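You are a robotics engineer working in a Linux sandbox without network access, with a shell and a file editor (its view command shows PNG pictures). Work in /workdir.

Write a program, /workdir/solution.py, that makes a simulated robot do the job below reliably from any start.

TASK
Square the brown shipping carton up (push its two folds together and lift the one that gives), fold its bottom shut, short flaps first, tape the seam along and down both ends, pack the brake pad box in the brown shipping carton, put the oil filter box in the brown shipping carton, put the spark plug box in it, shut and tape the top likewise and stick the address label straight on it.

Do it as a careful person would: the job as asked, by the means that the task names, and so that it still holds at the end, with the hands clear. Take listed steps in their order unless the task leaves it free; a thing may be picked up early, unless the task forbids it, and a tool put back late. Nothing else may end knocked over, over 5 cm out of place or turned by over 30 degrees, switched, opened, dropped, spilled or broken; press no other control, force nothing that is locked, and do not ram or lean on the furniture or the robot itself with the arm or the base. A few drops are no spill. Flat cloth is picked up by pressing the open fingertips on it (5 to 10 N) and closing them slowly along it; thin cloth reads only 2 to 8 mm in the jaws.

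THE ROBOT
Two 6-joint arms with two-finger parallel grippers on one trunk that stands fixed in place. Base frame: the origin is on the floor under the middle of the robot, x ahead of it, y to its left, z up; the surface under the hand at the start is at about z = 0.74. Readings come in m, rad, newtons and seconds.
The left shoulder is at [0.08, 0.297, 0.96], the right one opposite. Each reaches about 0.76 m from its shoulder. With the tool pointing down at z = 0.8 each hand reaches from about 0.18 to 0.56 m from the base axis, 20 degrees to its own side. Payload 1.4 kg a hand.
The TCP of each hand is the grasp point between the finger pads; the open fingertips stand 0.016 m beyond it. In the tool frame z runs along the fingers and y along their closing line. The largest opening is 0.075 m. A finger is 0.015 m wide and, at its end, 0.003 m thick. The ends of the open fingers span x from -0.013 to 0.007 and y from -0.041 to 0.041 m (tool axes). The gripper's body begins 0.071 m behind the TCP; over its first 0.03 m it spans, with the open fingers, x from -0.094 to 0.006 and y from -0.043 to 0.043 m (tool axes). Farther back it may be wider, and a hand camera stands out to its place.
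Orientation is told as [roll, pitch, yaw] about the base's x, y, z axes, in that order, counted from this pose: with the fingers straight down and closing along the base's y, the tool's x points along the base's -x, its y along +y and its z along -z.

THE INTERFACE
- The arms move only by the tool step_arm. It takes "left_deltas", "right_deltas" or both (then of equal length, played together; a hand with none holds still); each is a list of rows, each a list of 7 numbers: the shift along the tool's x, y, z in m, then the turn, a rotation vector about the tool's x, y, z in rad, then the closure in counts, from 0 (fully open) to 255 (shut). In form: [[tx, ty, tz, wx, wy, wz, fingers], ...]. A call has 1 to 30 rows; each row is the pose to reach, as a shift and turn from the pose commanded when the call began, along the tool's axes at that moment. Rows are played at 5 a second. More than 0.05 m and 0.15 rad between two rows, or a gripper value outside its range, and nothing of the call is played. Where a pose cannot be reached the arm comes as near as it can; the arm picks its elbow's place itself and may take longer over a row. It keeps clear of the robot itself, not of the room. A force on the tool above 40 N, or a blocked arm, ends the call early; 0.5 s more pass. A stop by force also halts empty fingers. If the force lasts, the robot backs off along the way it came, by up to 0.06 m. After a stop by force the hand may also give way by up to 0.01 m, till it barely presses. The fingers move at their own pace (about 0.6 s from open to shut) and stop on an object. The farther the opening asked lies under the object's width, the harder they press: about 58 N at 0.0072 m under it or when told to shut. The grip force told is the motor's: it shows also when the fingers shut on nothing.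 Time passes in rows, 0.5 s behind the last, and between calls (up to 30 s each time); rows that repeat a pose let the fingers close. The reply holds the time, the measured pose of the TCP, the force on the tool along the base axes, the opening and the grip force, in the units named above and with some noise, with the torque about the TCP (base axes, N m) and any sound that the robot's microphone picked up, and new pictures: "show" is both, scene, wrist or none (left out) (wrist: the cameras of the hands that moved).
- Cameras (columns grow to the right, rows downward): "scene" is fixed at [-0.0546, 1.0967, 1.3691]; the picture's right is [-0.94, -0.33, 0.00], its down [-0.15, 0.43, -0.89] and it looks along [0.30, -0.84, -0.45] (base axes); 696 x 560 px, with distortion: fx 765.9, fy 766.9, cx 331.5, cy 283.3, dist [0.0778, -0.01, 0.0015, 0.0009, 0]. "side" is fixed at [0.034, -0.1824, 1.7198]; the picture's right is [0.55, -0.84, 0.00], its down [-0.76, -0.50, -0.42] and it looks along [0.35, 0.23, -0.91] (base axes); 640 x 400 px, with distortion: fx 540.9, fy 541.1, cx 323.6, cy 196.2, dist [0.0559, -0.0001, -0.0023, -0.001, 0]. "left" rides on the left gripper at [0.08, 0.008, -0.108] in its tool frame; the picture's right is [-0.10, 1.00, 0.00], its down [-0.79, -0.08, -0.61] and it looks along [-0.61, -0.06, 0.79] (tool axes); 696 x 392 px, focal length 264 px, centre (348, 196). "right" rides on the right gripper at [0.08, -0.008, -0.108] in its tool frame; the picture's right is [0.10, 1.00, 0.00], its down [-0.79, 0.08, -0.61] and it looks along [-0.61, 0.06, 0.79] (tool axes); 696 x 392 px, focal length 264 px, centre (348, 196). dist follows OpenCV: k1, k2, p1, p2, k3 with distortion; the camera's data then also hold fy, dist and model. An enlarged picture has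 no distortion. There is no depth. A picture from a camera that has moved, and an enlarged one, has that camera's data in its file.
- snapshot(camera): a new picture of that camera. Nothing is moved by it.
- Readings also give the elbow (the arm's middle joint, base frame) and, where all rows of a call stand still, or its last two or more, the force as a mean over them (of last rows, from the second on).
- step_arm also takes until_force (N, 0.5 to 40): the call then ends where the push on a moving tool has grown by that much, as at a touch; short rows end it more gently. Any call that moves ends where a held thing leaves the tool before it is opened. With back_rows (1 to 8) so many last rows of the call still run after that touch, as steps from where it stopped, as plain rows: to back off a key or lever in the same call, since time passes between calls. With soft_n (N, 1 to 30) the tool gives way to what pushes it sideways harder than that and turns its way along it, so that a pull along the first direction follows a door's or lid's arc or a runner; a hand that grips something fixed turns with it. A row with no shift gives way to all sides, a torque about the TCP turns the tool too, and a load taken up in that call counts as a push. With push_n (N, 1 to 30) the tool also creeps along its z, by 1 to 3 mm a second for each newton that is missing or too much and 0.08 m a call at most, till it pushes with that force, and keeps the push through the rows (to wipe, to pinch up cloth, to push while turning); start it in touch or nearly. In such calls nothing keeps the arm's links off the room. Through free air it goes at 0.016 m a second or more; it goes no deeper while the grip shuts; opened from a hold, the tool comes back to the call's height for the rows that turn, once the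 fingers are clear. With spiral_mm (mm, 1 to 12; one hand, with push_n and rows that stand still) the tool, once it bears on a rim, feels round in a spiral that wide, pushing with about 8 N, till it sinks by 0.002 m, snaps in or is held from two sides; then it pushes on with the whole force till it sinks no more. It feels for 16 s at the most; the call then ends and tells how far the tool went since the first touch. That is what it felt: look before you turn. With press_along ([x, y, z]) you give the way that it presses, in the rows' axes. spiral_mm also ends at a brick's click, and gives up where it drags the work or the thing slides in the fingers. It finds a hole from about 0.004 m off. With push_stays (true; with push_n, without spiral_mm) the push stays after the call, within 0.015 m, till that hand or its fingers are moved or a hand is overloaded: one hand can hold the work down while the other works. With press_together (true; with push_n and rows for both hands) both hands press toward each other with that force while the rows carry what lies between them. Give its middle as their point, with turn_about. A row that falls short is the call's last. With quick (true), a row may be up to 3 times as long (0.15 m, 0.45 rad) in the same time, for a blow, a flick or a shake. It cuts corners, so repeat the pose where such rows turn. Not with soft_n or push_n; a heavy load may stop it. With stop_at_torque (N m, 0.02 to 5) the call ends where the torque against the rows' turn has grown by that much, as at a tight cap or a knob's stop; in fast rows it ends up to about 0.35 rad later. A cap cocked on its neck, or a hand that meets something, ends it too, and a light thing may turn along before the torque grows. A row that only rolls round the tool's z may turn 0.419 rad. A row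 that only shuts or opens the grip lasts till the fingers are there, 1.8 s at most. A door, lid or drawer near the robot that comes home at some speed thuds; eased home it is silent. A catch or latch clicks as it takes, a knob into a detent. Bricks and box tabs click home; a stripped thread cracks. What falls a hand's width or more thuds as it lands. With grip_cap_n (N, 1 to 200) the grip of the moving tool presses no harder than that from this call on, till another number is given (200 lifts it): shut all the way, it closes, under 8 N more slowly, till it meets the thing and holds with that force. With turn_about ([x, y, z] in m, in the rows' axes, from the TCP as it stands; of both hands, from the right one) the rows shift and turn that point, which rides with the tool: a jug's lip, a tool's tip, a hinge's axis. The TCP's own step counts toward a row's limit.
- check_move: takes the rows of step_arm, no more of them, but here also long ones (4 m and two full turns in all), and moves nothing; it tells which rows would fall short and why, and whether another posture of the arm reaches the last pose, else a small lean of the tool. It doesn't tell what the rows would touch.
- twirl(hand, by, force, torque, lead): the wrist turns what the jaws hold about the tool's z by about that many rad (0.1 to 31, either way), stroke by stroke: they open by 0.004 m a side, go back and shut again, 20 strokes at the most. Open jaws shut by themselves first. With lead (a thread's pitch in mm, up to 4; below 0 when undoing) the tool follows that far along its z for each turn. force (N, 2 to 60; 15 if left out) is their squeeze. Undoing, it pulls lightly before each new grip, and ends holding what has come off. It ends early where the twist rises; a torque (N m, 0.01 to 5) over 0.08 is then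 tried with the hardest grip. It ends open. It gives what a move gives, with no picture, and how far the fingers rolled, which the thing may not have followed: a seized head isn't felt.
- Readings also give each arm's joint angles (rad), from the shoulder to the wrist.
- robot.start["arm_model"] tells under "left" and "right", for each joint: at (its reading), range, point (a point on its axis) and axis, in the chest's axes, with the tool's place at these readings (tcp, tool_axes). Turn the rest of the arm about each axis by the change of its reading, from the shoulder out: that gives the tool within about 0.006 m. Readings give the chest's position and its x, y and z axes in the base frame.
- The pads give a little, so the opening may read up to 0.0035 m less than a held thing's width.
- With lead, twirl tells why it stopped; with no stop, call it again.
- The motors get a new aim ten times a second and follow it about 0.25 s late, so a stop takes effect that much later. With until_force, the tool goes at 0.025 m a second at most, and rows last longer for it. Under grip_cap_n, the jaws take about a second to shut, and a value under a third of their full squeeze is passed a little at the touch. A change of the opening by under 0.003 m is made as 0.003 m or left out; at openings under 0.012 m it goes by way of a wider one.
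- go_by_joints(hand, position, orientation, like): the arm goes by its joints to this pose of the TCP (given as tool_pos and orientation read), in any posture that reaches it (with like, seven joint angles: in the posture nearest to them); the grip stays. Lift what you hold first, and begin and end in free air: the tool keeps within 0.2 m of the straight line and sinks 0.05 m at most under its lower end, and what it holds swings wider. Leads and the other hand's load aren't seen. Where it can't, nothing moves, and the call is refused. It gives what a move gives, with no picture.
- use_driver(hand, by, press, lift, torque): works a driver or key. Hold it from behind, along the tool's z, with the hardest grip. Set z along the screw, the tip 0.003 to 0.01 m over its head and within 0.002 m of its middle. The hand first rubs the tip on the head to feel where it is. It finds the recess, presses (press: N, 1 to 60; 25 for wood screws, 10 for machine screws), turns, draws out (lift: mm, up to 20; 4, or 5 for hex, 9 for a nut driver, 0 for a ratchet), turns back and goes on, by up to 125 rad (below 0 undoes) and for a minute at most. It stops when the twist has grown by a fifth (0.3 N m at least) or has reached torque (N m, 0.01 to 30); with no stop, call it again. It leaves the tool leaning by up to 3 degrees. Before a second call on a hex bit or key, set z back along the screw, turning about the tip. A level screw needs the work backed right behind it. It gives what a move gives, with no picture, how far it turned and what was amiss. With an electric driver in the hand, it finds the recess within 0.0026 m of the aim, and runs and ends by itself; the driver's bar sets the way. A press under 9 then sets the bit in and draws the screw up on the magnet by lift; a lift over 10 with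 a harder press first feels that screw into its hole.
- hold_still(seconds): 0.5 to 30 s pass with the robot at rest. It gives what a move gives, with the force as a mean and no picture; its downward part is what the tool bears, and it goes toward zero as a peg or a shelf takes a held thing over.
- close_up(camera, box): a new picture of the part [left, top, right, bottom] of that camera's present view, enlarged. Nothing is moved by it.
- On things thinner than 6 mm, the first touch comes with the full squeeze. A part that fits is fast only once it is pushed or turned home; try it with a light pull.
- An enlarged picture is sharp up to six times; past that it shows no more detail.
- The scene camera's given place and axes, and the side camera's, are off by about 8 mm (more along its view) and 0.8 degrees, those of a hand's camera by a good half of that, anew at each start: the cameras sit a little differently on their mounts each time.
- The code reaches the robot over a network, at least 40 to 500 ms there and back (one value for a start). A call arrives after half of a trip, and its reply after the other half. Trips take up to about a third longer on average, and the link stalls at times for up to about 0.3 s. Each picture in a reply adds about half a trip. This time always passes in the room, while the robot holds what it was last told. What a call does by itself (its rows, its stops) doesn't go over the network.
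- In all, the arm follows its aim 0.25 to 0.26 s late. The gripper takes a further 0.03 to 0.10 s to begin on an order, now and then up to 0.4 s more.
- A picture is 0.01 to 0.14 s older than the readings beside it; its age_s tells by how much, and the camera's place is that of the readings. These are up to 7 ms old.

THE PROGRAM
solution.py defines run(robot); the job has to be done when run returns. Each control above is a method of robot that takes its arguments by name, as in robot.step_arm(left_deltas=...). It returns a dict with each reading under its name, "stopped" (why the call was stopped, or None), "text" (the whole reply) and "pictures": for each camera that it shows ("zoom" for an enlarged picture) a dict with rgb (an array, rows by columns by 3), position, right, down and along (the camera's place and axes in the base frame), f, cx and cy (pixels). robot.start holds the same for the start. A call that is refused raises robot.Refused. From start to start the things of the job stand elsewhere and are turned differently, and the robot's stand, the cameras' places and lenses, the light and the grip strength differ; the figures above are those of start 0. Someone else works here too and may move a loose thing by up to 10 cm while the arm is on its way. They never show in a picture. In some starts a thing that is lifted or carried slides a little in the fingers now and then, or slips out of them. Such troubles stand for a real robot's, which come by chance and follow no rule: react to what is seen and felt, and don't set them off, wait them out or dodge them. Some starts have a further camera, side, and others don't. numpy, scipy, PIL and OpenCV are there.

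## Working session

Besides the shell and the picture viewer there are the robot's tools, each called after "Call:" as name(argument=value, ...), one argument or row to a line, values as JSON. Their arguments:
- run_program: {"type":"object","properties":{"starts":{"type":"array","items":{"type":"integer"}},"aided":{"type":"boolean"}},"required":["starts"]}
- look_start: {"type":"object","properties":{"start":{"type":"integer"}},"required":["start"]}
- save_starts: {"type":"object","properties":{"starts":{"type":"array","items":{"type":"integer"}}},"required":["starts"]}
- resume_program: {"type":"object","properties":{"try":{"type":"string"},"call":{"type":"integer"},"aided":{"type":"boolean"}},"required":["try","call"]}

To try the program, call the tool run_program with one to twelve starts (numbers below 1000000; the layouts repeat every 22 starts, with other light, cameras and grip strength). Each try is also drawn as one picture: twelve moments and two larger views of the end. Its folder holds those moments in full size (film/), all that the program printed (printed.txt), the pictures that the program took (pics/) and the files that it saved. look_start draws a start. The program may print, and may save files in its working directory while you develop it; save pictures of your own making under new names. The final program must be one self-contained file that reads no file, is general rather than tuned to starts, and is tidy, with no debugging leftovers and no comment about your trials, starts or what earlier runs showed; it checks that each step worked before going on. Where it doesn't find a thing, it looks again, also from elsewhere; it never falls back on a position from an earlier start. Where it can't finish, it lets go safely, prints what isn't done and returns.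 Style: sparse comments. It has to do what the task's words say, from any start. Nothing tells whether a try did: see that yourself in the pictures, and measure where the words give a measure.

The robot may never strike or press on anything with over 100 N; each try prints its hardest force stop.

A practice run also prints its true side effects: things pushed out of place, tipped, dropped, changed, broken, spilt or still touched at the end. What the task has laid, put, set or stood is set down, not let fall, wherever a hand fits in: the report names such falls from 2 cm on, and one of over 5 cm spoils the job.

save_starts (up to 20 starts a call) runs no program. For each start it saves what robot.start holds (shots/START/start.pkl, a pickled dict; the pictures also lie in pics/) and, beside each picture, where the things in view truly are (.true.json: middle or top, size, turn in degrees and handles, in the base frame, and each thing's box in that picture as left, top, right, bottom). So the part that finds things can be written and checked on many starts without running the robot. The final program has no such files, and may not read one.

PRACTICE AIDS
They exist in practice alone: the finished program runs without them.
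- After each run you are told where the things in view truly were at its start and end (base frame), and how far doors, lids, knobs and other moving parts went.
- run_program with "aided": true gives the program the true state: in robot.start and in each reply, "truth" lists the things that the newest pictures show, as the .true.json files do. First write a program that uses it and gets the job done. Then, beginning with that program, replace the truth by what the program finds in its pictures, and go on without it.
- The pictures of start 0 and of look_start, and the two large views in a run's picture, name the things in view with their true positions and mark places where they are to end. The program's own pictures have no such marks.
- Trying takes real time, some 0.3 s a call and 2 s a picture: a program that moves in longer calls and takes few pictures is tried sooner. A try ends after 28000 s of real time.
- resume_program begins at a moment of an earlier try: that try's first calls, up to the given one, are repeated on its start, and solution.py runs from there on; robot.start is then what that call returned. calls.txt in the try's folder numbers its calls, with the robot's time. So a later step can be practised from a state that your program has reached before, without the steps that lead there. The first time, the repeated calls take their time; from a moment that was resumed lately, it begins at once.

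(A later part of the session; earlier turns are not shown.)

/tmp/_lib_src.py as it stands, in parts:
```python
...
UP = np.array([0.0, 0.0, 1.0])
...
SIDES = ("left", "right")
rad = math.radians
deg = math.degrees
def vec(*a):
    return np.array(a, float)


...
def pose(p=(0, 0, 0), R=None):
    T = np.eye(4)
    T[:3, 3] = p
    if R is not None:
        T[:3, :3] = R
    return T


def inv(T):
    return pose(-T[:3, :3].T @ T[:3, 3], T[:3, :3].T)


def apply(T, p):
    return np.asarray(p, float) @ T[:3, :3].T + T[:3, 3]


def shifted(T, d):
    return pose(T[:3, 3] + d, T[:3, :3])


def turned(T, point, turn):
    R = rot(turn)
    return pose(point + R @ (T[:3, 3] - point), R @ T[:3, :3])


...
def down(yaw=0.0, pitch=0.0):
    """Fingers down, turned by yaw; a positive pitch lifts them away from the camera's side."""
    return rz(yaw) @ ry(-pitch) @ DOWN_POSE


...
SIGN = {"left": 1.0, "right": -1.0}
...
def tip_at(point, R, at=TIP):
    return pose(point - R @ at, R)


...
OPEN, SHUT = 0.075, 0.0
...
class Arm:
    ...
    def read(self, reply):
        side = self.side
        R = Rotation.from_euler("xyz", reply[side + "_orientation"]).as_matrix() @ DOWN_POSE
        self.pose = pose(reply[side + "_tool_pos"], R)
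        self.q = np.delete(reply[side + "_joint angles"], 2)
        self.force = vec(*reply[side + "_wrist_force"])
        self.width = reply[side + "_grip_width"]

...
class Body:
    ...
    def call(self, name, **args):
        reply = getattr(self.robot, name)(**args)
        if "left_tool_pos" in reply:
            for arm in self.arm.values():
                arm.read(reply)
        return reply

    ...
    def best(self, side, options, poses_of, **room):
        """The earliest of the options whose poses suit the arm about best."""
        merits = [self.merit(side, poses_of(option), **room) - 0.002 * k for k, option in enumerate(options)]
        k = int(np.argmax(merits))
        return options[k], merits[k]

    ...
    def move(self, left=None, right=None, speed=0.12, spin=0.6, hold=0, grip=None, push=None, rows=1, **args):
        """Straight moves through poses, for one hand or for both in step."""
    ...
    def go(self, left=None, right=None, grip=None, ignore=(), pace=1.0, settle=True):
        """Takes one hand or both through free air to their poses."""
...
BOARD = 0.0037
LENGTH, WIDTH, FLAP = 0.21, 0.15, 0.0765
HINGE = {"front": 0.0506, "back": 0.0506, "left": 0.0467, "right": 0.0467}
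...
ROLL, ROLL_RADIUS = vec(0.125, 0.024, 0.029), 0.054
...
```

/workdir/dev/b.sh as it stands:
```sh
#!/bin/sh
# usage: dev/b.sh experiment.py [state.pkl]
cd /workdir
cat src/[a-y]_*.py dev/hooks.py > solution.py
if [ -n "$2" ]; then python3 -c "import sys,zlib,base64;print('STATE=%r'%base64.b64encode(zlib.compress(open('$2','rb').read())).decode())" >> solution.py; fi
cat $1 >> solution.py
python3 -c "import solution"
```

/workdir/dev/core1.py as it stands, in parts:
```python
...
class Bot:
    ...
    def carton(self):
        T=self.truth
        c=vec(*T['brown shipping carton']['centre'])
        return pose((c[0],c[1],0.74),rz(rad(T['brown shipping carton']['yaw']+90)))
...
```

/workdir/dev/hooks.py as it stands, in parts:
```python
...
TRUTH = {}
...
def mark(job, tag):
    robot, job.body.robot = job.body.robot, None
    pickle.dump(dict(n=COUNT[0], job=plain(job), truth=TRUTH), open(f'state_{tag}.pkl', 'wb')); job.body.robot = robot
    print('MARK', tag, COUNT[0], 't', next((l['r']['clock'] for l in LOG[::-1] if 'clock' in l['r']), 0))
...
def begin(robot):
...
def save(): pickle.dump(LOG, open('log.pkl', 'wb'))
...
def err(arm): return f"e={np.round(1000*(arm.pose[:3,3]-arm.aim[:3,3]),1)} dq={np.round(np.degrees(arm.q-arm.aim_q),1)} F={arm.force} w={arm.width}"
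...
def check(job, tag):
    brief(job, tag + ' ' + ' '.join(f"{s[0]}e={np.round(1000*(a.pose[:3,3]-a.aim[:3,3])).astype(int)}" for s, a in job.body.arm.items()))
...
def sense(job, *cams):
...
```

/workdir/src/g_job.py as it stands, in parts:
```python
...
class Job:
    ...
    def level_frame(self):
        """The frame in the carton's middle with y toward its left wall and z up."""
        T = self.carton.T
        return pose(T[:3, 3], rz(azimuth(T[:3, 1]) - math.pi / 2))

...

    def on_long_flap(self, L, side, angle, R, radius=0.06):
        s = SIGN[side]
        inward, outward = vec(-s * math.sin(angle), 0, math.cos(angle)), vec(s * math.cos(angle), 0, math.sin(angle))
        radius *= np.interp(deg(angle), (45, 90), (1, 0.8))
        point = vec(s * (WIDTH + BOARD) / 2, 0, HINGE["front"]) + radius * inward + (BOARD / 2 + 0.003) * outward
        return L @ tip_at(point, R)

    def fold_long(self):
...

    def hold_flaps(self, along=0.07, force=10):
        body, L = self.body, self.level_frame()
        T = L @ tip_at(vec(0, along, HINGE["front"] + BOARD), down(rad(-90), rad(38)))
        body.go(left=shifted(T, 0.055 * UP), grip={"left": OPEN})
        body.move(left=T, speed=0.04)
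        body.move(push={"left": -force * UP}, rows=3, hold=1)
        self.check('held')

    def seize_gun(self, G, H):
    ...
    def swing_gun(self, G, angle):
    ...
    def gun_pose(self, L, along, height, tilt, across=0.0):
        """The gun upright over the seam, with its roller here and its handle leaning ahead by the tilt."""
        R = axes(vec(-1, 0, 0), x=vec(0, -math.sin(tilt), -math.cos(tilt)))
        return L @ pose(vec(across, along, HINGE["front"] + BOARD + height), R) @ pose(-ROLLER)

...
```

Call:
resume_program(
  try="runs/021_start13",
  call=84,
  aided=true,
)

```text
start 13: the program ran to its end; ended at 209 s after 15 calls; force stops 0; side effects: order back bottom is still touched; order front bottom is still touched; picture: runs/022_start13/film.png
truly, at the start (base frame, m): brown shipping carton middle [0.36, -0.004, 0.742], turned -79.0 degrees; brake pad box middle [0.609, 0.14, 0.754], turned 154.0 degrees; brown shipping carton inside top [0.316, -0.013, 0.818], turned -79.0 degrees; oil filter box middle [0.461, 0.182, 0.761], turned 164.0 degrees; spark plug box middle [0.383, 0.281, 0.752], turned 52.0 degrees; address label middle [0.421, -0.406, 0.815], turned -84.0 degrees; brown shipping carton back bottom flap middle [0.3, -0.168, 0.751], turned to 0.0 degrees (shut 90.0, open 0.0); brown shipping carton back wall middle [0.387, -0.152, 0.751], turned to 178.0 degrees (shut 90.0, open 0.0); brown shipping carton right bottom flap middle [0.31, -0.197, 0.744], turned to -0.0 degrees (shut 90.0, open 0.0); brown shipping carton right wall middle [0.393, -0.181, 0.744], turned to 2.0 degrees (shut 90.0, open 0.0); brown shipping carton front bottom flap middle [0.272, -0.021, 0.742], turned to 0.0 degrees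 (shut 90.0, open 0.0); brown shipping carton left bottom flap middle [0.271, 0.009, 0.748], turned to 0.0 degrees (shut 90.0, open 0.0); brown shipping carton left wall middle [0.354, 0.025, 0.748], turned to 2.0 degrees (shut 90.0, open 0.0); brown shipping carton back top flap middle [0.475, -0.135, 0.751], turned to 0.0 degrees (shut 90.0, open 0.0); brown shipping carton left top flap middle [0.437, 0.041, 0.748], turned to 0.0 degrees (shut 90.0, open 0.0); brown shipping carton right top flap middle [0.477, -0.165, 0.744], turned to -0.0 degrees (shut 90.0, open 0.0)
truly, at the end (base frame, m): brown shipping carton middle [0.373, -0.027, 0.866], turned -68.0 degrees; brake pad box middle [0.609, 0.14, 0.754], turned 154.0 degrees; brown shipping carton inside top [0.444, 0.002, 0.911], turned -68.0 degrees; oil filter box middle [0.487, 0.278, 0.761], turned 163.0 degrees; spark plug box middle [0.383, 0.281, 0.752], turned 52.0 degrees; address label middle [0.421, -0.406, 0.815], turned -84.0 degrees; brown shipping carton front bottom flap middle [0.374, -0.027, 0.955], turned to 2.5 degrees (shut 90.0, open 0.0); brown shipping carton back bottom flap middle [0.512, 0.022, 0.955], turned to 9.1 degrees (shut 90.0, open 0.0); brown shipping carton left bottom flap middle [0.418, 0.062, 0.914], turned to 89.1 degrees (shut 90.0, open 0.0); brown shipping carton back wall middle [0.517, 0.024, 0.866], turned to 92.6 degrees (shut 90.0, open 0.0); brown shipping carton right bottom flap middle [0.472, -0.065, 0.914], turned to 88.9 degrees (shut 90.0, open 0.0); brown shipping carton left wall middle [0.405, 0.098, 0.866], turned to 87.4 degrees (shut 90.0, open 0.0); brown shipping carton right wall middle [0.485, -0.1, 0.866], turned to 87.4 degrees (shut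 90.0, open 0.0); brown shipping carton back top flap middle [0.514, 0.023, 0.778], turned to 5.1 degrees (shut 90.0, open 0.0); brown shipping carton front top flap middle [0.373, -0.027, 0.778], turned to 0.1 degrees (shut 90.0, open 0.0); brown shipping carton left top flap middle [0.405, 0.098, 0.781], turned to 0.0 degrees (shut 90.0, open 0.0)
truly, parts that move: brown shipping carton back bottom flap turns from 90 (shut) to 0 (open) degrees: 0 at the start, 0 to 22.8 on the way, 9.1 at the end; brown shipping carton back wall turns from 90 (shut) to 0 (open) degrees: 178 at the start, 92.6 to 178 on the way, 92.6 at the end; brown shipping carton right bottom flap turns from 90 (shut) to 0 (open) degrees: -0 at the start, -0 to 98.6 on the way, 88.9 at the end; brown shipping carton right wall turns from 90 (shut) to 0 (open) degrees: 2 at the start, 2 to 87.4 on the way, 87.4 at the end; brown shipping carton front bottom flap turns from 90 (shut) to 0 (open) degrees: 0 at the start, 0 to 15.1 on the way, 2.5 at the end; brown shipping carton left bottom flap turns from 90 (shut) to 0 (open) degrees: 0 at the start, 0 to 97.9 on the way, 89.1 at the end; brown shipping carton left wall turns from 90 (shut) to 0 (open) degrees: 2 at the start, 2 to 87.4 on the way, 87.4 at the end; brown shipping carton back top flap turns from 90 (shut) to 0 (open) degrees: 0 at the start, 0 to 16.6 on the way, 5.1 at the end
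{'left': 0.5817141230867559, 'right': 1.0}
#90 long 15 [array([0.068, 0.002, 0.102]), array([-0.069,  0.002,  0.106])] le=[ 1  3 -8] re=[-3  1 -4]: th=87 fb=11 bb=8 lb=92 rb=91 c=[0.441 0.003 0.866] yaw=25 turn=90 tilt=0 FL=[9 1 1] FR=[-9 -5 -2]
#91 long 30 [array([0.066, 0.002, 0.101]), array([-0.067,  0.002,  0.092])] le=[12  8 -4] re=[-15  -5 -13]: th=87 fb=14 bb=11 lb=92 rb=91 c=[0.442 0.004 0.866] yaw=25 turn=90 tilt=0 FL=[12  2  3] FR=[-11  -7  -1]
#92 long 45 [array([0.065, 0.002, 0.101]), array([-0.072, -0.001,  0.071])] le=[22 13  4] re=[-29 -14 -24]: th=87 fb=11 bt=4 bb=13 lb=92 rb=91 c=[0.444 0.005 0.866] yaw=25 turn=90 tilt=0 FL=[11  3  4] FR=[-11  -7  -1]
#93 long 60 [array([0.067, 0.001, 0.094]), array([-0.072, -0.002,  0.062])] le=[31 16 11] re=[-35 -18 -20]: th=87 fb=12 bt=4 bb=14 lb=92 rb=91 c=[0.445 0.005 0.866] yaw=25 turn=90 tilt=0 FL=[12  3  6] FR=[-7 -2  7]
#94 long 75 [array([ 0.07 , -0.001,  0.086]), array([-0.071, -0.002,  0.047])] le=[37 17 17] re=[-37 -19 -20]: th=87 fb=15 bt=7 bb=17 lb=92 rb=91 c=[0.448 0.007 0.866] yaw=25 turn=90 tilt=-0 FL=[10  3  8] FR=[-8 -3  8]
#95 long 90 [array([ 0.08 , -0.002,  0.082]), array([-0.061, -0.001,  0.046])] le=[44 20 26] re=[-27 -13  -9]: th=87 ft=-9 fb=12 bt=14 bb=21 lb=92 rb=91 c=[0.458 0.011 0.865] yaw=25 turn=90 tilt=0 FL=[ 4  6 14] FR=[-5 -2 12]
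#96 pressed le=[46 21 24] re=[-25 -12 -10]: th=87 ft=-11 fb=11 bt=17 bb=23 lb=92 rb=91 c=[0.461 0.012 0.864] yaw=25 turn=91 tilt=0 FL=[ 4  6 14] FR=[-5 -2 13]
#97 back le=[ 5 -1  3] re=[-4 -4  0]: th=87 fb=2 bt=5 bb=9 lb=89 rb=89 c=[ 0.445 -0.001  0.867] yaw=22 turn=90 tilt=0 FL=[-8  2 -3] FR=[3 3 3]
MARK long 98 t 202.8
#99 later le=[0 0 1] re=[-4 -4 -3]: th=87 fb=2 bt=5 bb=9 lb=89 rb=89 c=[ 0.445 -0.001  0.866] yaw=22 turn=90 tilt=0 FL=[-9  2 -3] FR=[4 3 2]
```

```bash
cd /workdir; cat > dev/x6.py <<'E'
def run(robot):
    job = begin(robot); body = job.body
    try:
        sense(job, 'scene')
        job.fold_long()
        sense(job, 'scene'); mark(job, 'long')
        body.call('hold_still', seconds=5); job.check('later')
    finally: save()
E
sh dev/b.sh dev/x6.py runs/019_start13/state_turned.pkl
```

```text
(no output)
```

Call:
resume_program(
  try="runs/019_start13",
  call=54,
  aided=true,
)

```text
start 13: the program crashed; ended at 93 s after 1 calls; force stops 0; side effects: none; picture: runs/023_start13/film.png
truly, at the start (base frame, m): brown shipping carton middle [0.36, -0.004, 0.742], turned -79.0 degrees; brake pad box middle [0.609, 0.14, 0.754], turned 154.0 degrees; brown shipping carton inside top [0.316, -0.013, 0.818], turned -79.0 degrees; oil filter box middle [0.461, 0.182, 0.761], turned 164.0 degrees; spark plug box middle [0.383, 0.281, 0.752], turned 52.0 degrees; address label middle [0.421, -0.406, 0.815], turned -84.0 degrees; brown shipping carton back bottom flap middle [0.3, -0.168, 0.751], turned to 0.0 degrees (shut 90.0, open 0.0); brown shipping carton back wall middle [0.387, -0.152, 0.751], turned to 178.0 degrees (shut 90.0, open 0.0); brown shipping carton right bottom flap middle [0.31, -0.197,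 0.744], turned to -0.0 degrees (shut 90.0, open 0.0); brown shipping carton right wall middle [0.393, -0.181, 0.744], turned to 2.0 degrees (shut 90.0, open 0.0); brown shipping carton front bottom flap middle [0.272, -0.021, 0.742], turned to 0.0 degrees (shut 90.0, open 0.0); brown shipping carton left bottom flap middle [0.271, 0.009, 0.748], turned to 0.0 degrees (shut 90.0, open 0.0); brown shipping carton left wall middle [0.354, 0.025, 0.748], turned to 2.0 degrees (shut 90.0, open 0.0); brown shipping carton back top flap middle [0.475, -0.135, 0.751], turned to 0.0 degrees (shut 90.0, open 0.0); brown shipping carton left top flap middle [0.437, 0.041, 0.748], turned to 0.0 degrees (shut 90.0, open 0.0); brown shipping carton right top flap middle [0.477, -0.165, 0.744], turned to -0.0 degrees (shut 90.0, open 0.0)
truly, at the end (base frame, m): brown shipping carton middle [0.32, 0.022, 0.866], turned -94.0 degrees; brake pad box middle [0.609, 0.14, 0.754], turned 154.0 degrees; brown shipping carton inside top [0.397, 0.017, 0.911], turned -94.0 degrees; oil filter box middle [0.487, 0.278, 0.761], turned 163.0 degrees; spark plug box middle [0.383, 0.281, 0.752], turned 52.0 degrees; address label middle [0.421, -0.406, 0.815], turned -84.0 degrees; brown shipping carton left wall middle [0.404, 0.128, 0.866], turned to 93.1 degrees (shut 90.0, open 0.0); brown shipping carton right wall middle [0.39, -0.085, 0.866], turned to 93.1 degrees (shut 90.0, open 0.0); brown shipping carton left bottom flap middle [0.404, 0.128, 0.951], turned to 0.0 degrees (shut 90.0, open 0.0); brown shipping carton right bottom flap middle [0.39, -0.085, 0.951], turned to -0.0 degrees (shut 90.0, open 0.0); brown shipping carton right top flap middle [0.39, -0.085, 0.782],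 turned to -0.0 degrees (shut 90.0, open 0.0); brown shipping carton left top flap middle [0.404, 0.128, 0.782], turned to 0.0 degrees (shut 90.0, open 0.0); brown shipping carton back wall middle [0.474, 0.021, 0.866], turned to 86.9 degrees (shut 90.0, open 0.0); brown shipping carton back bottom flap middle [0.474, 0.021, 0.955], turned to 0.0 degrees (shut 90.0, open 0.0); brown shipping carton front bottom flap middle [0.32, 0.022, 0.955], turned to 0.0 degrees (shut 90.0, open 0.0); brown shipping carton back top flap middle [0.474, 0.021, 0.778], turned to 0.0 degrees (shut 90.0, open 0.0)
truly, parts that move: brown shipping carton back bottom flap turns from 90 (shut) to 0 (open) degrees: 0 at the start, 0 to 0 on the way, 0 at the end; brown shipping carton back wall turns from 90 (shut) to 0 (open) degrees: 178 at the start, 45 to 178 on the way, 86.9 at the end; brown shipping carton right bottom flap turns from 90 (shut) to 0 (open) degrees: -0 at the start, -0 to -0 on the way, -0 at the end; brown shipping carton right wall turns from 90 (shut) to 0 (open) degrees: 2 at the start, 2 to 135 on the way, 93.1 at the end; brown shipping carton front bottom flap turns from 90 (shut) to 0 (open) degrees: 0 at the start, 0 to 0 on the way, 0 at the end; brown shipping carton left bottom flap turns from 90 (shut) to 0 (open) degrees: 0 at the start, 0 to 0 on the way, 0 at the end; brown shipping carton left wall turns from 90 (shut) to 0 (open) degrees: 2 at the start, 2 to 135 on the way, 93.1 at the end; brown shipping carton back top flap turns from 90 (shut) to 0 (open) degrees: 0 at the start, 0 to 0 on the way, 0 at the end
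{'left': -2.4184192064713663, 'right': 1.0}
Traceback (most recent call last):
  File "solution.py", line 947, in run
    job.fold_long()
    ~~~~~~~~~~~~~^^
  File "solution.py", line 700, in fold_long
    body.go(**{side: path[0] for side, path in arc(-25, 0).items()}, grip=dict.fromkeys(SIDES, SHUT))
    ~~~~~~~^^^^^^^^^^^^^^^^^^^^^^^^^^^^^^^^^^^^^^^^^^^^^^^^^^^^^^^^^^^^^^^^^^^^^^^^^^^^^^^^^^^^^^^^^^
  File "solution.py", line 465, in go
    if all(self.follow(part, pace) for part in self.plan(goals, ignore)):
                                               ~~~~~~~~~^^^^^^^^^^^^^^^
  File "solution.py", line 484, in plan
    raise Failed("no free path for the arms")
<run_path>.Failed: no free path for the arms
```

```bash
cd /workdir; sed -i "s/        job.fold_long()/        job.place(pose((0.44, 0.0, TABLE), rz(rad(25)))); sense(job, 'scene'); mark(job, 'yawed')\n        job.fold_long()/" dev/x6.py; sh dev/b.sh dev/x6.py runs/019_start13/state_turned.pkl
```

```text
(no output)
```

Call:
resume_program(
  try="runs/019_start13",
  call=54,
  aided=true,
)

```text
start 13: the program ran to its end; ended at 139 s after 26 calls; force stops 0; side effects: order back bottom is still touched; picture: runs/024_start13/film.png
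truly, at the start (base frame, m): brown shipping carton middle [0.36, -0.004, 0.742], turned -79.0 degrees; brake pad box middle [0.609, 0.14, 0.754], turned 154.0 degrees; brown shipping carton inside top [0.316, -0.013, 0.818], turned -79.0 degrees; oil filter box middle [0.461, 0.182, 0.761], turned 164.0 degrees; spark plug box middle [0.383, 0.281, 0.752], turned 52.0 degrees; address label middle [0.421, -0.406, 0.815], turned -84.0 degrees; brown shipping carton back bottom flap middle [0.3, -0.168, 0.751], turned to 0.0 degrees (shut 90.0, open 0.0); brown shipping carton back wall middle [0.387, -0.152, 0.751], turned to 178.0 degrees (shut 90.0, open 0.0); brown shipping carton right bottom flap middle [0.31, -0.197, 0.744], turned to -0.0 degrees (shut 90.0, open 0.0); brown shipping carton right wall middle [0.393, -0.181, 0.744], turned to 2.0 degrees (shut 90.0, open 0.0); brown shipping carton front bottom flap middle [0.272, -0.021, 0.742], turned to 0.0 degrees (shut 90.0, open 0.0); brown shipping carton left bottom flap middle [0.271, 0.009, 0.748], turned to 0.0 degrees (shut 90.0, open 0.0); brown shipping carton left wall middle [0.354, 0.025, 0.748], turned to 2.0 degrees (shut 90.0, open 0.0); brown shipping carton back top flap middle [0.475, -0.135, 0.751], turned to 0.0 degrees (shut 90.0, open 0.0); brown shipping carton left top flap middle [0.437, 0.041, 0.748], turned to 0.0 degrees (shut 90.0, open 0.0); brown shipping carton right top flap middle [0.477, -0.165, 0.744], turned to -0.0 degrees (shut 90.0, open 0.0)
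truly, at the end (base frame, m): brown shipping carton middle [0.358, 0.075, 0.866], turned -63.0 degrees; brake pad box middle [0.609, 0.14, 0.754], turned 154.0 degrees; brown shipping carton inside top [0.425, 0.11, 0.914], turned -63.0 degrees; oil filter box middle [0.487, 0.278, 0.761], turned 163.0 degrees; spark plug box middle [0.383, 0.281, 0.752], turned 52.0 degrees; address label middle [0.421, -0.406, 0.815], turned -84.0 degrees; brown shipping carton back bottom flap middle [0.501, 0.032, 0.96], turned to 1.6 degrees (shut 90.0, open 0.0); brown shipping carton right bottom flap middle [0.476, -0.042, 0.954], turned to -0.9 degrees (shut 90.0, open 0.0); brown shipping carton back wall middle [0.505, 0.034, 0.871], turned to 133.9 degrees (shut 90.0, open 0.0); brown shipping carton front bottom flap middle [0.356, 0.074, 0.955], turned to 1.4 degrees (shut 90.0, open 0.0); brown shipping carton right wall middle [0.48, -0.04, 0.869], turned to 46.1 degrees (shut 90.0, open 0.0); brown shipping carton left bottom flap middle [0.381, 0.149, 0.954], turned to -1.4 degrees (shut 90.0, open 0.0); brown shipping carton left wall middle [0.384, 0.15, 0.869], turned to 46.1 degrees (shut 90.0, open 0.0); brown shipping carton back top flap middle [0.509, 0.036, 0.782], turned to -1.0 degrees (shut 90.0, open 0.0); brown shipping carton right top flap middle [0.483, -0.039, 0.784], turned to -0.0 degrees (shut 90.0, open 0.0); brown shipping carton front top flap middle [0.361, 0.077, 0.778], turned to -0.6 degrees (shut 90.0, open 0.0)
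truly, parts that move: brown shipping carton back bottom flap turns from 90 (shut) to 0 (open) degrees: 0 at the start, 0 to 3.8 on the way, 1.6 at the end; brown shipping carton back wall turns from 90 (shut) to 0 (open) degrees: 178 at the start, 86.9 to 178 on the way, 133.9 at the end; brown shipping carton right bottom flap turns from 90 (shut) to 0 (open) degrees: -0 at the start, -2.7 to -0 on the way, -0.9 at the end; brown shipping carton right wall turns from 90 (shut) to 0 (open) degrees: 2 at the start, 2 to 93.1 on the way, 46.1 at the end; brown shipping carton front bottom flap turns from 90 (shut) to 0 (open) degrees: 0 at the start, 0 to 4 on the way, 1.4 at the end; brown shipping carton left bottom flap turns from 90 (shut) to 0 (open) degrees: 0 at the start, -2.9 to 0 on the way, -1.4 at the end; brown shipping carton left wall turns from 90 (shut) to 0 (open) degrees: 2 at the start, 2 to 93.1 on the way, 46.1 at the end; brown shipping carton back top flap turns from 90 (shut) to 0 (open) degrees: 0 at the start, -1 to 1.4 on the way, -1 at the end
{'left': ((38, 45), 0.998), 'right': ((38, 55), np.float64(0.9990620042776768))}
#59 pinched le=[-3 -5 -2] re=[1 6 1]: th=88  c=[0.396 0.023 0.867] yaw=-4 turn=90 tilt=-0 FL=[0 5 2] FR=[ 0 -4  0]
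over -0.012297047886031429
#61 turned le=[-12  -7  -6] re=[8 6 5]: th=74  c=[0.439 0.001 0.883] yaw=31 turn=89 tilt=-4 FL=[-3  6 -2] FR=[-1 -6  1]
#62 down le=[-5 -5 -2] re=[4 3 3]: th=77  c=[0.439 0.001 0.868] yaw=28 turn=90 tilt=-1 FL=[-4  6  5] FR=[ 4 -6  3]
#64 released le=[-2 -1 -2] re=[5 0 1]: th=77  c=[ 0.438 -0.     0.866] yaw=27 turn=90 tilt=-0 FL=[ 3 -3 -1] FR=[-6  1  1]
MARK yawed 65 t 108.0
{'left': 0.9768526022833773, 'right': 1.0}
#71 long 15 [array([0.051, 0.003, 0.102]), array([-0.06 ,  0.001,  0.107])] le=[-14  -5  -8] re=[ 5  3 -3]: th=47 fb=4 bb=3 c=[0.42  0.021 0.866] yaw=33 turn=90 tilt=-0 FL=[10 -1  2] FR=[-6 -4 -1]
#72 long 30 [array([0.035, 0.006, 0.093]), array([-0.047,  0.   ,  0.096])] le=[-16  -2 -12] re=[ 3  2 -9]: th=33 fb=4 bb=3 c=[0.412 0.032 0.866] yaw=34 turn=90 tilt=-0 FL=[9 0 2] FR=[-6 -4 -2]
#73 long 45 [array([0.024, 0.009, 0.082]), array([-0.038,  0.002,  0.087])] le=[-16   2 -15] re=[-1  2 -9]: th=23 fb=3 bb=3 c=[0.407 0.035 0.866] yaw=37 turn=90 tilt=-0 FL=[9 1 2] FR=[-6 -4  0]
#74 long 60 [array([0.021, 0.01 , 0.066]), array([-0.033,  0.005,  0.074])] le=[-13   4 -16] re=[-4  4 -8]: th=18 fb=3 bb=4 rb=-2 c=[0.409 0.033 0.866] yaw=40 turn=90 tilt=-0 FL=[ 8 -1  2] FR=[-2  1  5]
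#75 long 75 [array([0.024, 0.012, 0.052]), array([-0.039,  0.002,  0.052])] le=[ -8   9 -16] re=[-10  -3 -16]: th=16 fb=3 bb=4 rb=-2 c=[0.411 0.03  0.866] yaw=41 turn=90 tilt=-0 FL=[6 1 1] FR=[-2  0  4]
#76 long 90 [array([0.028, 0.008, 0.042]), array([-0.041,  0.001,  0.041])] le=[ -5   7 -13] re=[-11  -4 -13]: th=15 fb=4 bb=4 lb=-3 rb=-2 c=[0.411 0.03  0.866] yaw=40 turn=90 tilt=-0 FL=[0 1 4] FR=[-2 -1  5]
#77 pressed le=[ -6  10 -22] re=[-12  -5 -18]: th=13 fb=4 bb=4 lb=-3 rb=-3 c=[0.411 0.03  0.866] yaw=40 turn=90 tilt=-0 FL=[1 1 5] FR=[-2 -1  6]
#78 back le=[2 0 1] re=[1 2 0]: th=46  c=[0.433 0.055 0.868] yaw=27 turn=88 tilt=0 FL=[-8  2 -3] FR=[5 3 2]
MARK long 79 t 133.3
#80 later le=[1 0 2] re=[0 1 0]: th=46  c=[0.432 0.055 0.869] yaw=27 turn=88 tilt=-0 FL=[-9  2 -2] FR=[4 3 1]
```

```bash
cd /workdir
cat > dev/x6.py <<'E'
def run(robot):
    job = begin(robot); body = job.body
    try:
        L = job.level_frame()
        turns = {"left": down(rad(-110), rad(48)), "right": down(0, rad(38))}
        at = lambda a, r=0.064: {side: job.on_long_flap(L, side, rad(a), turns[side], r) for side in SIDES}
        push = lambda a, force: {side: -force * L[:3, :3] @ vec(SIGN[side] * math.cos(rad(a)), 0, math.sin(rad(a))) for side in SIDES}
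        body.go(**at(-22), grip=dict.fromkeys(SIDES, SHUT))
        body.move(**at(0), speed=0.06)
        a = 0
        for k in range(12):
            f = 4 + 1.5 * k if a < 25 else 5
            body.move(**at(min(90, a + 8)), push=push(a + 3, f), speed=0.04, hold=1, rows=2)
            tips = [apply(inv(L), arm.tip) for arm in body.arm.values()]
            a = deg(math.atan2(0.0805 - (tips[0][0] - tips[1][0]) / 2, (tips[0][2] + tips[1][2]) / 2 - 0.0506))
            job.check(f'f {f} a {a:.0f} ' + str([t.round(3) for t in tips]))
            if a > 80: break
        body.move(**at(90), push=push(90, 6), hold=15)
        job.check('pressed')
        for a in (70, 50, 30, 10):
            body.move(**at(a), push=push(0, 0)); job.check('back')
        sense(job, 'scene'); mark(job, 'long')
    finally: save()
E
sh dev/b.sh dev/x6.py runs/021_start13/state_yawed.pkl
```

```text
(no output)
```

Call:
resume_program(
  try="runs/021_start13",
  call=84,
  aided=true,
)

```text
start 13: the program ran to its end; ended at 212 s after 22 calls; force stops 0; side effects: none; picture: runs/025_start13/film.png
truly, at the start (base frame, m): brown shipping carton middle [0.36, -0.004, 0.742], turned -79.0 degrees; brake pad box middle [0.609, 0.14, 0.754], turned 154.0 degrees; brown shipping carton inside top [0.316, -0.013, 0.818], turned -79.0 degrees; oil filter box middle [0.461, 0.182, 0.761], turned 164.0 degrees; spark plug box middle [0.383, 0.281, 0.752], turned 52.0 degrees; address label middle [0.421, -0.406, 0.815], turned -84.0 degrees; brown shipping carton back bottom flap middle [0.3, -0.168, 0.751], turned to 0.0 degrees (shut 90.0, open 0.0); brown shipping carton back wall middle [0.387, -0.152, 0.751], turned to 178.0 degrees (shut 90.0, open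 0.0); brown shipping carton right bottom flap middle [0.31, -0.197, 0.744], turned to -0.0 degrees (shut 90.0, open 0.0); brown shipping carton right wall middle [0.393, -0.181, 0.744], turned to 2.0 degrees (shut 90.0, open 0.0); brown shipping carton front bottom flap middle [0.272, -0.021, 0.742], turned to 0.0 degrees (shut 90.0, open 0.0); brown shipping carton left bottom flap middle [0.271, 0.009, 0.748], turned to 0.0 degrees (shut 90.0, open 0.0); brown shipping carton left wall middle [0.354, 0.025, 0.748], turned to 2.0 degrees (shut 90.0, open 0.0); brown shipping carton back top flap middle [0.475, -0.135, 0.751], turned to 0.0 degrees (shut 90.0, open 0.0); brown shipping carton left top flap middle [0.437, 0.041, 0.748], turned to 0.0 degrees (shut 90.0, open 0.0); brown shipping carton right top flap middle [0.477, -0.165, 0.744], turned to -0.0 degrees (shut 90.0, open 0.0)
truly, at the end (base frame, m): brown shipping carton middle [0.352, -0.035, 0.866], turned -66.0 degrees; brake pad box middle [0.609, 0.14, 0.754], turned 154.0 degrees; oil filter box middle [0.487, 0.278, 0.761], turned 163.0 degrees; spark plug box middle [0.383, 0.281, 0.752], turned 52.0 degrees; address label middle [0.421, -0.406, 0.815], turned -84.0 degrees; brown shipping carton back bottom flap middle [0.494, 0.022, 0.955], turned to 1.4 degrees (shut 90.0, open 0.0); brown shipping carton front bottom flap middle [0.379, -0.023, 0.942], turned to 50.2 degrees (shut 90.0, open 0.0); brown shipping carton back wall middle [0.495, 0.022, 0.866], turned to 92.6 degrees (shut 90.0, open 0.0); brown shipping carton left bottom flap middle [0.394, 0.056, 0.914], turned to 89.3 degrees (shut 90.0, open 0.0); brown shipping carton right bottom flap middle [0.453, -0.068, 0.914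], turned to 89.0 degrees (shut 90.0, open 0.0); brown shipping carton left wall middle [0.38, 0.091, 0.866], turned to 87.4 degrees (shut 90.0, open 0.0); brown shipping carton right wall middle [0.467, -0.104, 0.866], turned to 87.4 degrees (shut 90.0, open 0.0); brown shipping carton back top flap middle [0.496, 0.023, 0.778], turned to -1.2 degrees (shut 90.0, open 0.0); brown shipping carton front top flap middle [0.353, -0.034, 0.778], turned to 1.6 degrees (shut 90.0, open 0.0); brown shipping carton left top flap middle [0.38, 0.091, 0.782], turned to 0.0 degrees (shut 90.0, open 0.0); brown shipping carton right top flap middle [0.467, -0.104, 0.782], turned to -0.0 degrees (shut 90.0, open 0.0)
truly, parts that move: brown shipping carton back bottom flap turns from 90 (shut) to 0 (open) degrees: 0 at the start, 0 to 14.7 on the way, 1.4 at the end; brown shipping carton back wall turns from 90 (shut) to 0 (open) degrees: 178 at the start, 92.6 to 178 on the way, 92.6 at the end; brown shipping carton right bottom flap turns from 90 (shut) to 0 (open) degrees: -0 at the start, -0 to 93.7 on the way, 89 at the end; brown shipping carton right wall turns from 90 (shut) to 0 (open) degrees: 2 at the start, 2 to 87.5 on the way, 87.4 at the end; brown shipping carton front bottom flap turns from 90 (shut) to 0 (open) degrees: 0 at the start, 0 to 90.3 on the way, 50.2 at the end; brown shipping carton left bottom flap turns from 90 (shut) to 0 (open) degrees: 0 at the start, 0 to 92.4 on the way, 89.3 at the end; brown shipping carton left wall turns from 90 (shut) to 0 (open) degrees: 2 at the start, 2 to 87.5 on the way, 87.4 at the end; brown shipping carton back top flap turns from 90 (shut) to 0 (open) degrees: 0 at the start, -3.3 to 1.5 on the way, -1.2 at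 the end
turn=90 tilt=0 FL=[11  3  4] FR=[-8 -6  0]
#93 f 5 a 31 [array([0.053, 0.001, 0.105]), array([-0.044,  0.002,  0.1  ])] le=[10  6  1] re=[-3  1 -4]: th=87 ft=2 fb=38 bb=15 lb=92 rb=93 c=[0.436 0.001 0.866] yaw=25 turn=90 tilt=0 FL=[11  2  5] FR=[-8 -6  0]
#94 f 5 a 32 [array([0.053, 0.001, 0.105]), array([-0.042,  0.002,  0.099])] le=[11  7  2] re=[-3  1 -4]: th=87 ft=2 fb=40 bb=15 lb=92 rb=93 c=[0.436 0.001 0.866] yaw=25 turn=90 tilt=0 FL=[12  3  5] FR=[-8 -6  0]
#95 f 5 a 33 [array([0.053, 0.001, 0.105]), array([-0.042,  0.002,  0.099])] le=[11  7  3] re=[-3  1 -4]: th=87 ft=3 fb=41 bb=15 lb=92 rb=93 c=[0.435 0.001 0.866] yaw=25 turn=90 tilt=0 FL=[11  2  5] FR=[-8 -4  0]
#96 f 5 a 33 [array([0.053, 0.001, 0.105]), array([-0.042,  0.002,  0.098])] le=[11  7  3] re=[-4  1 -4]: th=87 ft=3 fb=42 bb=15 lb=92 rb=93 c=[0.435 0.001 0.866] yaw=25 turn=90 tilt=0 FL=[11  2  5] FR=[-8 -5  1]
#97 f 5 a 33 [array([0.053, 0.001, 0.105]), array([-0.042,  0.002,  0.098])] le=[12  7  3] re=[-4  1 -4]: th=87 ft=3 fb=42 bb=15 lb=92 rb=93 c=[0.435 0.001 0.866] yaw=25 turn=90 tilt=0 FL=[11  2  5] FR=[-7 -5  1]
#98 f 5 a 33 [array([0.053, 0.001, 0.105]), array([-0.042,  0.002,  0.098])] le=[12  7  3] re=[-4  1 -4]: th=87 ft=3 fb=42 bb=15 lb=92 rb=93 c=[0.435 0.001 0.866] yaw=25 turn=90 tilt=0 FL=[11  3  5] FR=[-8 -6  1]
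#99 f 5 a 33 [array([0.052, 0.001, 0.105]), array([-0.042,  0.002,  0.098])] le=[12  7  3] re=[-4  0 -4]: th=87 ft=3 fb=42 bb=15 lb=92 rb=93 c=[0.435 0.001 0.866] yaw=25 turn=90 tilt=0 FL=[11  3  5] FR=[-8 -5  0]
#100 f 5 a 33 [array([0.052, 0.001, 0.105]), array([-0.042,  0.002,  0.098])] le=[12  7  3] re=[-4  0 -4]: th=87 ft=3 fb=42 bb=15 lb=92 rb=93 c=[0.435 0.001 0.866] yaw=25 turn=90 tilt=0 FL=[10  3  6] FR=[-7 -5  0]
#101 pressed le=[19 10 28] re=[-8 -1 -1]: th=87 ft=10 fb=90 bt=-3 bb=15 lb=90 rb=90 c=[ 0.425 -0.004  0.866] yaw=25 turn=90 tilt=-0 FL=[ 5  3 14] FR=[-2  0 10]
#102 back le=[19 10 21] re=[-7  0  0]: th=87 ft=3 fb=76 bb=9 lb=90 rb=90 c=[ 0.426 -0.004  0.87 ] yaw=25 turn=87 tilt=-0 FL=[-3  5 -1] FR=[-2 -1 -2]
#103 back le=[12  4  4] re=[-6  0  0]: th=88 ft=3 fb=61 bb=6 lb=89 rb=89 c=[ 0.424 -0.007  0.873] yaw=24 turn=85 tilt=-0 FL=[-4  2  0] FR=[-2 -2 -3]
#104 back le=[ 4 -1  2] re=[0 1 3]: th=87 ft=2 fb=50 lb=89 rb=89 c=[ 0.426 -0.006  0.872] yaw=24 turn=86 tilt=0 FL=[-7  2 -2] FR=[3 2 3]
#105 back le=[ 4 -2  2] re=[-1  0  1]: th=87 fb=50 lb=89 rb=89 c=[ 0.424 -0.006  0.866] yaw=24 turn=90 tilt=0 FL=[-6  2 -2] FR=[3 2 1]
MARK long 106 t 211.3
```

```bash
cd /workdir; head -5 runs/025_start13/printed.txt; python3 - <<'E'
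s=open('src/g_job.py').read()
a=s.index('    def on_long_flap'); b=s.index('    def hold_flaps')
new='''    def on_long_flap(self, L, side, angle, R, radius=0.063):
        s = SIGN[side]
        inward, outward = vec(-s * math.sin(angle), 0, math.cos(angle)), vec(s * math.cos(angle), 0, math.sin(angle))
        radius *= np.interp(deg(angle), (50, 90), (1, 0.85))
        point = vec(s * (WIDTH + BOARD) / 2, 0, HINGE["front"]) + radius * inward + (BOARD / 2 + 0.002) * outward
        return L @ tip_at(point, R)

    def fold_long(self):
        body, L = self.body, self.level_frame()
        turns = {"left": down(rad(-110), rad(48)), "right": down(0, rad(38))}
        at = lambda a: {side: self.on_long_flap(L, side, rad(a), turns[side]) for side in SIDES}
        push = lambda a, force: {side: -force * L[:3, :3] @ vec(SIGN[side] * math.cos(rad(a)), 0, math.sin(rad(a))) for side in SIDES}
        body.go(**at(-22), grip=dict.fromkeys(SIDES, SHUT))
        body.move(**at(0), speed=0.06)
        angle, force = 0, 7.0
        for _ in range(14):
            aim = min(90, angle + 15)
            body.move(**at(aim), push=push(aim, force), speed=0.04, hold=1, rows=2)
            far, near = (apply(inv(L), arm.tip) for arm in (body.left, body.right))
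            angle = deg(math.atan2(WIDTH + 3 * BOARD - far[0] + near[0], far[2] + near[2] - 2 * HINGE["front"] - 0.008))
            force = np.clip(force + 0.2 * (aim - angle - 3), 5, 13)
            self.check(f'long {angle:.0f} {force:.1f} {far.round(3)} {near.round(3)}')
            if angle > 80:
                break
        body.move(**at(90), push=push(90, 8), hold=15)
        self.check('pressed')
        body.move(**{side: [at(a)[side] for a in (70, 50, 30)] for side in SIDES}, push=push(0, 0))
        self.check('back')

'''
s=s[:a]+new+s[b:]
open('src/g_job.py','w').write(s)
E
cat > dev/x5.py <<'E'
def run(robot):
    job = begin(robot); body = job.body
    try:
        job.fold_long()
        sense(job, 'scene'); mark(job, 'long')
        if min(job.carton.flaps[w, 'bottom'] for w in ('front', 'back')) < rad(35): return
        body.go(pose((0.33, 0.27, 1.0), down(-0.3, 0.3)), pose((0.38, -0.48, 0.95), down(-0.6, 0.1)), grip=dict.fromkeys(SIDES, OPEN))
        sense(job, 'right')
        G = job.gun
        options = [(rad(a), pose((0.03, 0, 0.024), down(math.pi, -rad(p)))) for a in range(0, 60, 5) for p in (20, 10, 30)]
        (a, H), merit = body.best('right', options, lambda o: [shifted(turned(G, apply(G, ROLL), o[0] * UP) @ o[1], z * UP) for z in (0, 0.07)], ignore=('gun', 'table'))
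        G2 = job.swing_gun(G, a)
        sense(job, 'right'); mark(job, 'swung')
        job.seize_gun(job.gun, H); job.H = H
        body.move(right=shifted(job.gun @ H, 0.12 * UP), hold=1)
        sense(job, 'scene'); mark(job, 'lifted')
        job.hold_flaps()
        sense(job, 'scene'); mark(job, 'held')
        L = job.level_frame()
        body.go(right=job.gun_pose(L, -0.16, -0.045, 0) @ H)
        sense(job, 'scene', 'side', 'left'); print(err(body.right), TRUTH['red tape gun']); mark(job, 'ready')
    finally: save()
E
sh dev/b.sh dev/x5.py runs/021_start13/state_yawed.pkl
```

```text
#89 f 4.0 a 10 [array([0.067, 0.001, 0.108]), array([-0.072,  0.003,  0.114])] le=[-6 -1 -7] re=[ 0  3 -1]: th=87 fb=9 bb=6 lb=92 rb=93 c=[0.439 0.002 0.866] yaw=25 turn=90 tilt=-0 FL=[12  0  2] FR=[-8 -5 -3]
#90 f 5.5 a 18 [array([0.06 , 0.002, 0.106]), array([-0.063,  0.003,  0.11 ])] le=[-2  1 -7] re=[-3  2 -3]: th=87 fb=17 bb=11 lb=92 rb=93 c=[0.439 0.002 0.867] yaw=25 turn=90 tilt=-0 FL=[9 3 0] FR=[-9 -5 -1]
#91 f 7.0 a 27 [array([0.053, 0.002, 0.105]), array([-0.052,  0.002,  0.106])] le=[-1  1 -5] re=[ 0  2 -4]: th=87 ft=2 fb=29 bb=15 lb=92 rb=93 c=[0.436 0.001 0.866] yaw=25 turn=90 tilt=0 FL=[12  2  4] FR=[-9 -5  0]
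#92 f 5 a 30 [array([0.054, 0.001, 0.105]), array([-0.046,  0.002,  0.102])] le=[8 5 0] re=[-2  1 -4]: th=87 ft=2 fb=36 bb=15 lb=92 rb=93 c=[0.436 0.001 0.866] yaw=25 turn=90 tilt=0 FL=[11  3  4] FR=[-8 -6  0]
#93 f 5 a 31 [array([0.053, 0.001, 0.105]), array([-0.044,  0.002,  0.1  ])] le=[10  6  1] re=[-3  1 -4]: th=87 ft=2 fb=38 bb=15 lb=92 rb=93 c=[0.436 0.001 0.866] yaw=25 turn=90 tilt=0 FL=[11  2  5] FR=[-8 -6  0]
```

Call:
resume_program(
  try="runs/021_start13",
  call=84,
  aided=true,
)

```text
start 13: the program ran to its end; ended at 204 s after 15 calls; force stops 0; side effects: order back bottom is still touched; picture: runs/026_start13/film.png
truly, at the start (base frame, m): brown shipping carton middle [0.36, -0.004, 0.742], turned -79.0 degrees; brake pad box middle [0.609, 0.14, 0.754], turned 154.0 degrees; brown shipping carton inside top [0.316, -0.013, 0.818], turned -79.0 degrees; oil filter box middle [0.461, 0.182, 0.761], turned 164.0 degrees; spark plug box middle [0.383, 0.281, 0.752], turned 52.0 degrees; address label middle [0.421, -0.406, 0.815], turned -84.0 degrees; brown shipping carton back bottom flap middle [0.3, -0.168, 0.751], turned to 0.0 degrees (shut 90.0, open 0.0); brown shipping carton back wall middle [0.387, -0.152, 0.751], turned to 178.0 degrees (shut 90.0, open 0.0); brown shipping carton right bottom flap middle [0.31, -0.197, 0.744], turned to -0.0 degrees (shut 90.0, open 0.0); brown shipping carton right wall middle [0.393, -0.181, 0.744], turned to 2.0 degrees (shut 90.0, open 0.0); brown shipping carton front bottom flap middle [0.272, -0.021, 0.742], turned to 0.0 degrees (shut 90.0, open 0.0); brown shipping carton left bottom flap middle [0.271, 0.009, 0.748], turned to 0.0 degrees (shut 90.0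, open 0.0); brown shipping carton left wall middle [0.354, 0.025, 0.748], turned to 2.0 degrees (shut 90.0, open 0.0); brown shipping carton back top flap middle [0.475, -0.135, 0.751], turned to 0.0 degrees (shut 90.0, open 0.0); brown shipping carton left top flap middle [0.437, 0.041, 0.748], turned to 0.0 degrees (shut 90.0, open 0.0); brown shipping carton right top flap middle [0.477, -0.165, 0.744], turned to -0.0 degrees (shut 90.0, open 0.0)
truly, at the end (base frame, m): brown shipping carton middle [0.355, -0.039, 0.866], turned -62.0 degrees; brake pad box middle [0.609, 0.14, 0.754], turned 154.0 degrees; oil filter box middle [0.487, 0.278, 0.761], turned 163.0 degrees; spark plug box middle [0.383, 0.281, 0.752], turned 52.0 degrees; address label middle [0.421, -0.406, 0.815], turned -84.0 degrees; brown shipping carton back bottom flap middle [0.487, 0.025, 0.955], turned to 10.7 degrees (shut 90.0, open 0.0); brown shipping carton front bottom flap middle [0.382, -0.024, 0.941], turned to 52.1 degrees (shut 90.0, open 0.0); brown shipping carton left bottom flap middle [0.39, 0.055, 0.913], turned to 89.7 degrees (shut 90.0, open 0.0); brown shipping carton right bottom flap middle [0.458, -0.065, 0.914], turned to 89.5 degrees (shut 90.0, open 0.0); brown shipping carton back wall middle [0.493, 0.029, 0.866], turned to 92.6 degrees (shut 90.0, open 0.0); brown shipping carton left wall middle [0.373, 0.089, 0.866], turned to 87.4 degrees (shut 90.0, open 0.0); brown shipping carton right wall middle [0.475, -0.099, 0.866], turned to 87.4 degrees (shut 90.0, open 0.0); brown shipping carton back top flap middle [0.494, 0.029, 0.778], turned to -0.7 degrees (shut 90.0, open 0.0); brown shipping carton front top flap middle [0.356, -0.038, 0.778], turned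 to 1.2 degrees (shut 90.0, open 0.0); brown shipping carton left top flap middle [0.373, 0.089, 0.782], turned to 0.0 degrees (shut 90.0, open 0.0); brown shipping carton right top flap middle [0.475, -0.099, 0.782], turned to -0.0 degrees (shut 90.0, open 0.0)
truly, parts that move: brown shipping carton back bottom flap turns from 90 (shut) to 0 (open) degrees: 0 at the start, 0 to 23.5 on the way, 10.7 at the end; brown shipping carton back wall turns from 90 (shut) to 0 (open) degrees: 178 at the start, 92.5 to 178 on the way, 92.6 at the end; brown shipping carton right bottom flap turns from 90 (shut) to 0 (open) degrees: -0 at the start, -0 to 93.7 on the way, 89.5 at the end; brown shipping carton right wall turns from 90 (shut) to 0 (open) degrees: 2 at the start, 2 to 87.5 on the way, 87.4 at the end; brown shipping carton front bottom flap turns from 90 (shut) to 0 (open) degrees: 0 at the start, 0 to 90.3 on the way, 52.1 at the end; brown shipping carton left bottom flap turns from 90 (shut) to 0 (open) degrees: 0 at the start, 0 to 92.4 on the way, 89.7 at the end; brown shipping carton left wall turns from 90 (shut) to 0 (open) degrees: 2 at the start, 2 to 87.5 on the way, 87.4 at the end; brown shipping carton back top flap turns from 90 (shut) to 0 (open) degrees: 0 at the start, -3.4 to 1.5 on the way, -0.7 at the end
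#90 long 19 5.5 [0.059 0.003 0.107] [-0.064  0.003  0.11 ] le=[-5  1 -5] re=[-1  3 -3]: th=87 fb=15 bb=13 lb=92 rb=92 c=[0.44  0.003 0.866] yaw=25 turn=90 tilt=0 FL=[14  2  3] FR=[-10  -6  -1]
#91 long 29 6.0 [0.057 0.002 0.106] [-0.052  0.001  0.097] le=[9 7 2] re=[-7 -2 -8]: th=87 fb=30 bb=16 lb=92 rb=92 c=[0.44  0.003 0.866] yaw=25 turn=90 tilt=0 FL=[10  2  4] FR=[-9 -5  2]
#92 long 38 6.6 [0.051 0.003 0.104] [-0.044  0.001  0.089] le=[12  9  6] re=[-7 -2 -9]: th=87 fb=44 bb=20 lb=92 rb=92 c=[0.439 0.002 0.866] yaw=25 turn=90 tilt=0 FL=[10  2  6] FR=[-9 -6  2]
#93 long 46 7.4 [0.049 0.002 0.099] [-0.039  0.001  0.081] le=[16 10  8] re=[-9 -3 -9]: th=87 ft=3 fb=54 bt=-2 bb=22 lb=92 rb=92 c=[0.437 0.001 0.867] yaw=25 turn=90 tilt=0 FL=[11  3  7] FR=[-7 -5  2]
#94 long 56 7.9 [0.048 0.001 0.089] [-0.038  0.001  0.071] le=[19 10  6] re=[-11  -3 -12]: th=87 ft=6 fb=68 bt=-3 bb=21 lb=92 rb=91 c=[ 0.433 -0.001  0.866] yaw=25 turn=90 tilt=-0 FL=[9 2 6] FR=[-5 -2  7]
#95 long 74 6.6 [0.047 0.003 0.075] [-0.042  0.001  0.055] le=[19 12  2] re=[-16  -6 -18]: th=88 ft=11 fb=90 bt=-3 bb=20 lb=90 rb=90 c=[ 0.427 -0.004  0.866] yaw=25 turn=90 tilt=-0 FL=[8 2 6] FR=[-3  0  8]
#96 long 85 6.8 [0.056 0.001 0.061] [-0.039  0.002  0.054] le=[28 14  6] re=[-15  -5  -1]: th=88 ft=9 fb=90 bb=23 lb=90 rb=90 c=[ 0.429 -0.002  0.866] yaw=25 turn=90 tilt=-0 FL=[4 3 9] FR=[-3 -1 16]
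#97 pressed le=[29 15  2] re=[-15  -5   0]: th=88 ft=9 fb=90 bb=24 lb=90 rb=90 c=[ 0.429 -0.002  0.866] yaw=25 turn=90 tilt=0 FL=[ 5  3 10] FR=[-4  0 17]
#98 back le=[ 4 -4 10] re=[-1  1  1]: th=87 fb=52 bb=11 lb=90 rb=90 c=[ 0.425 -0.005  0.866] yaw=28 turn=90 tilt=0 FL=[-6  0 -2] FR=[3 2 1]
MARK long 99 t 203.7
```

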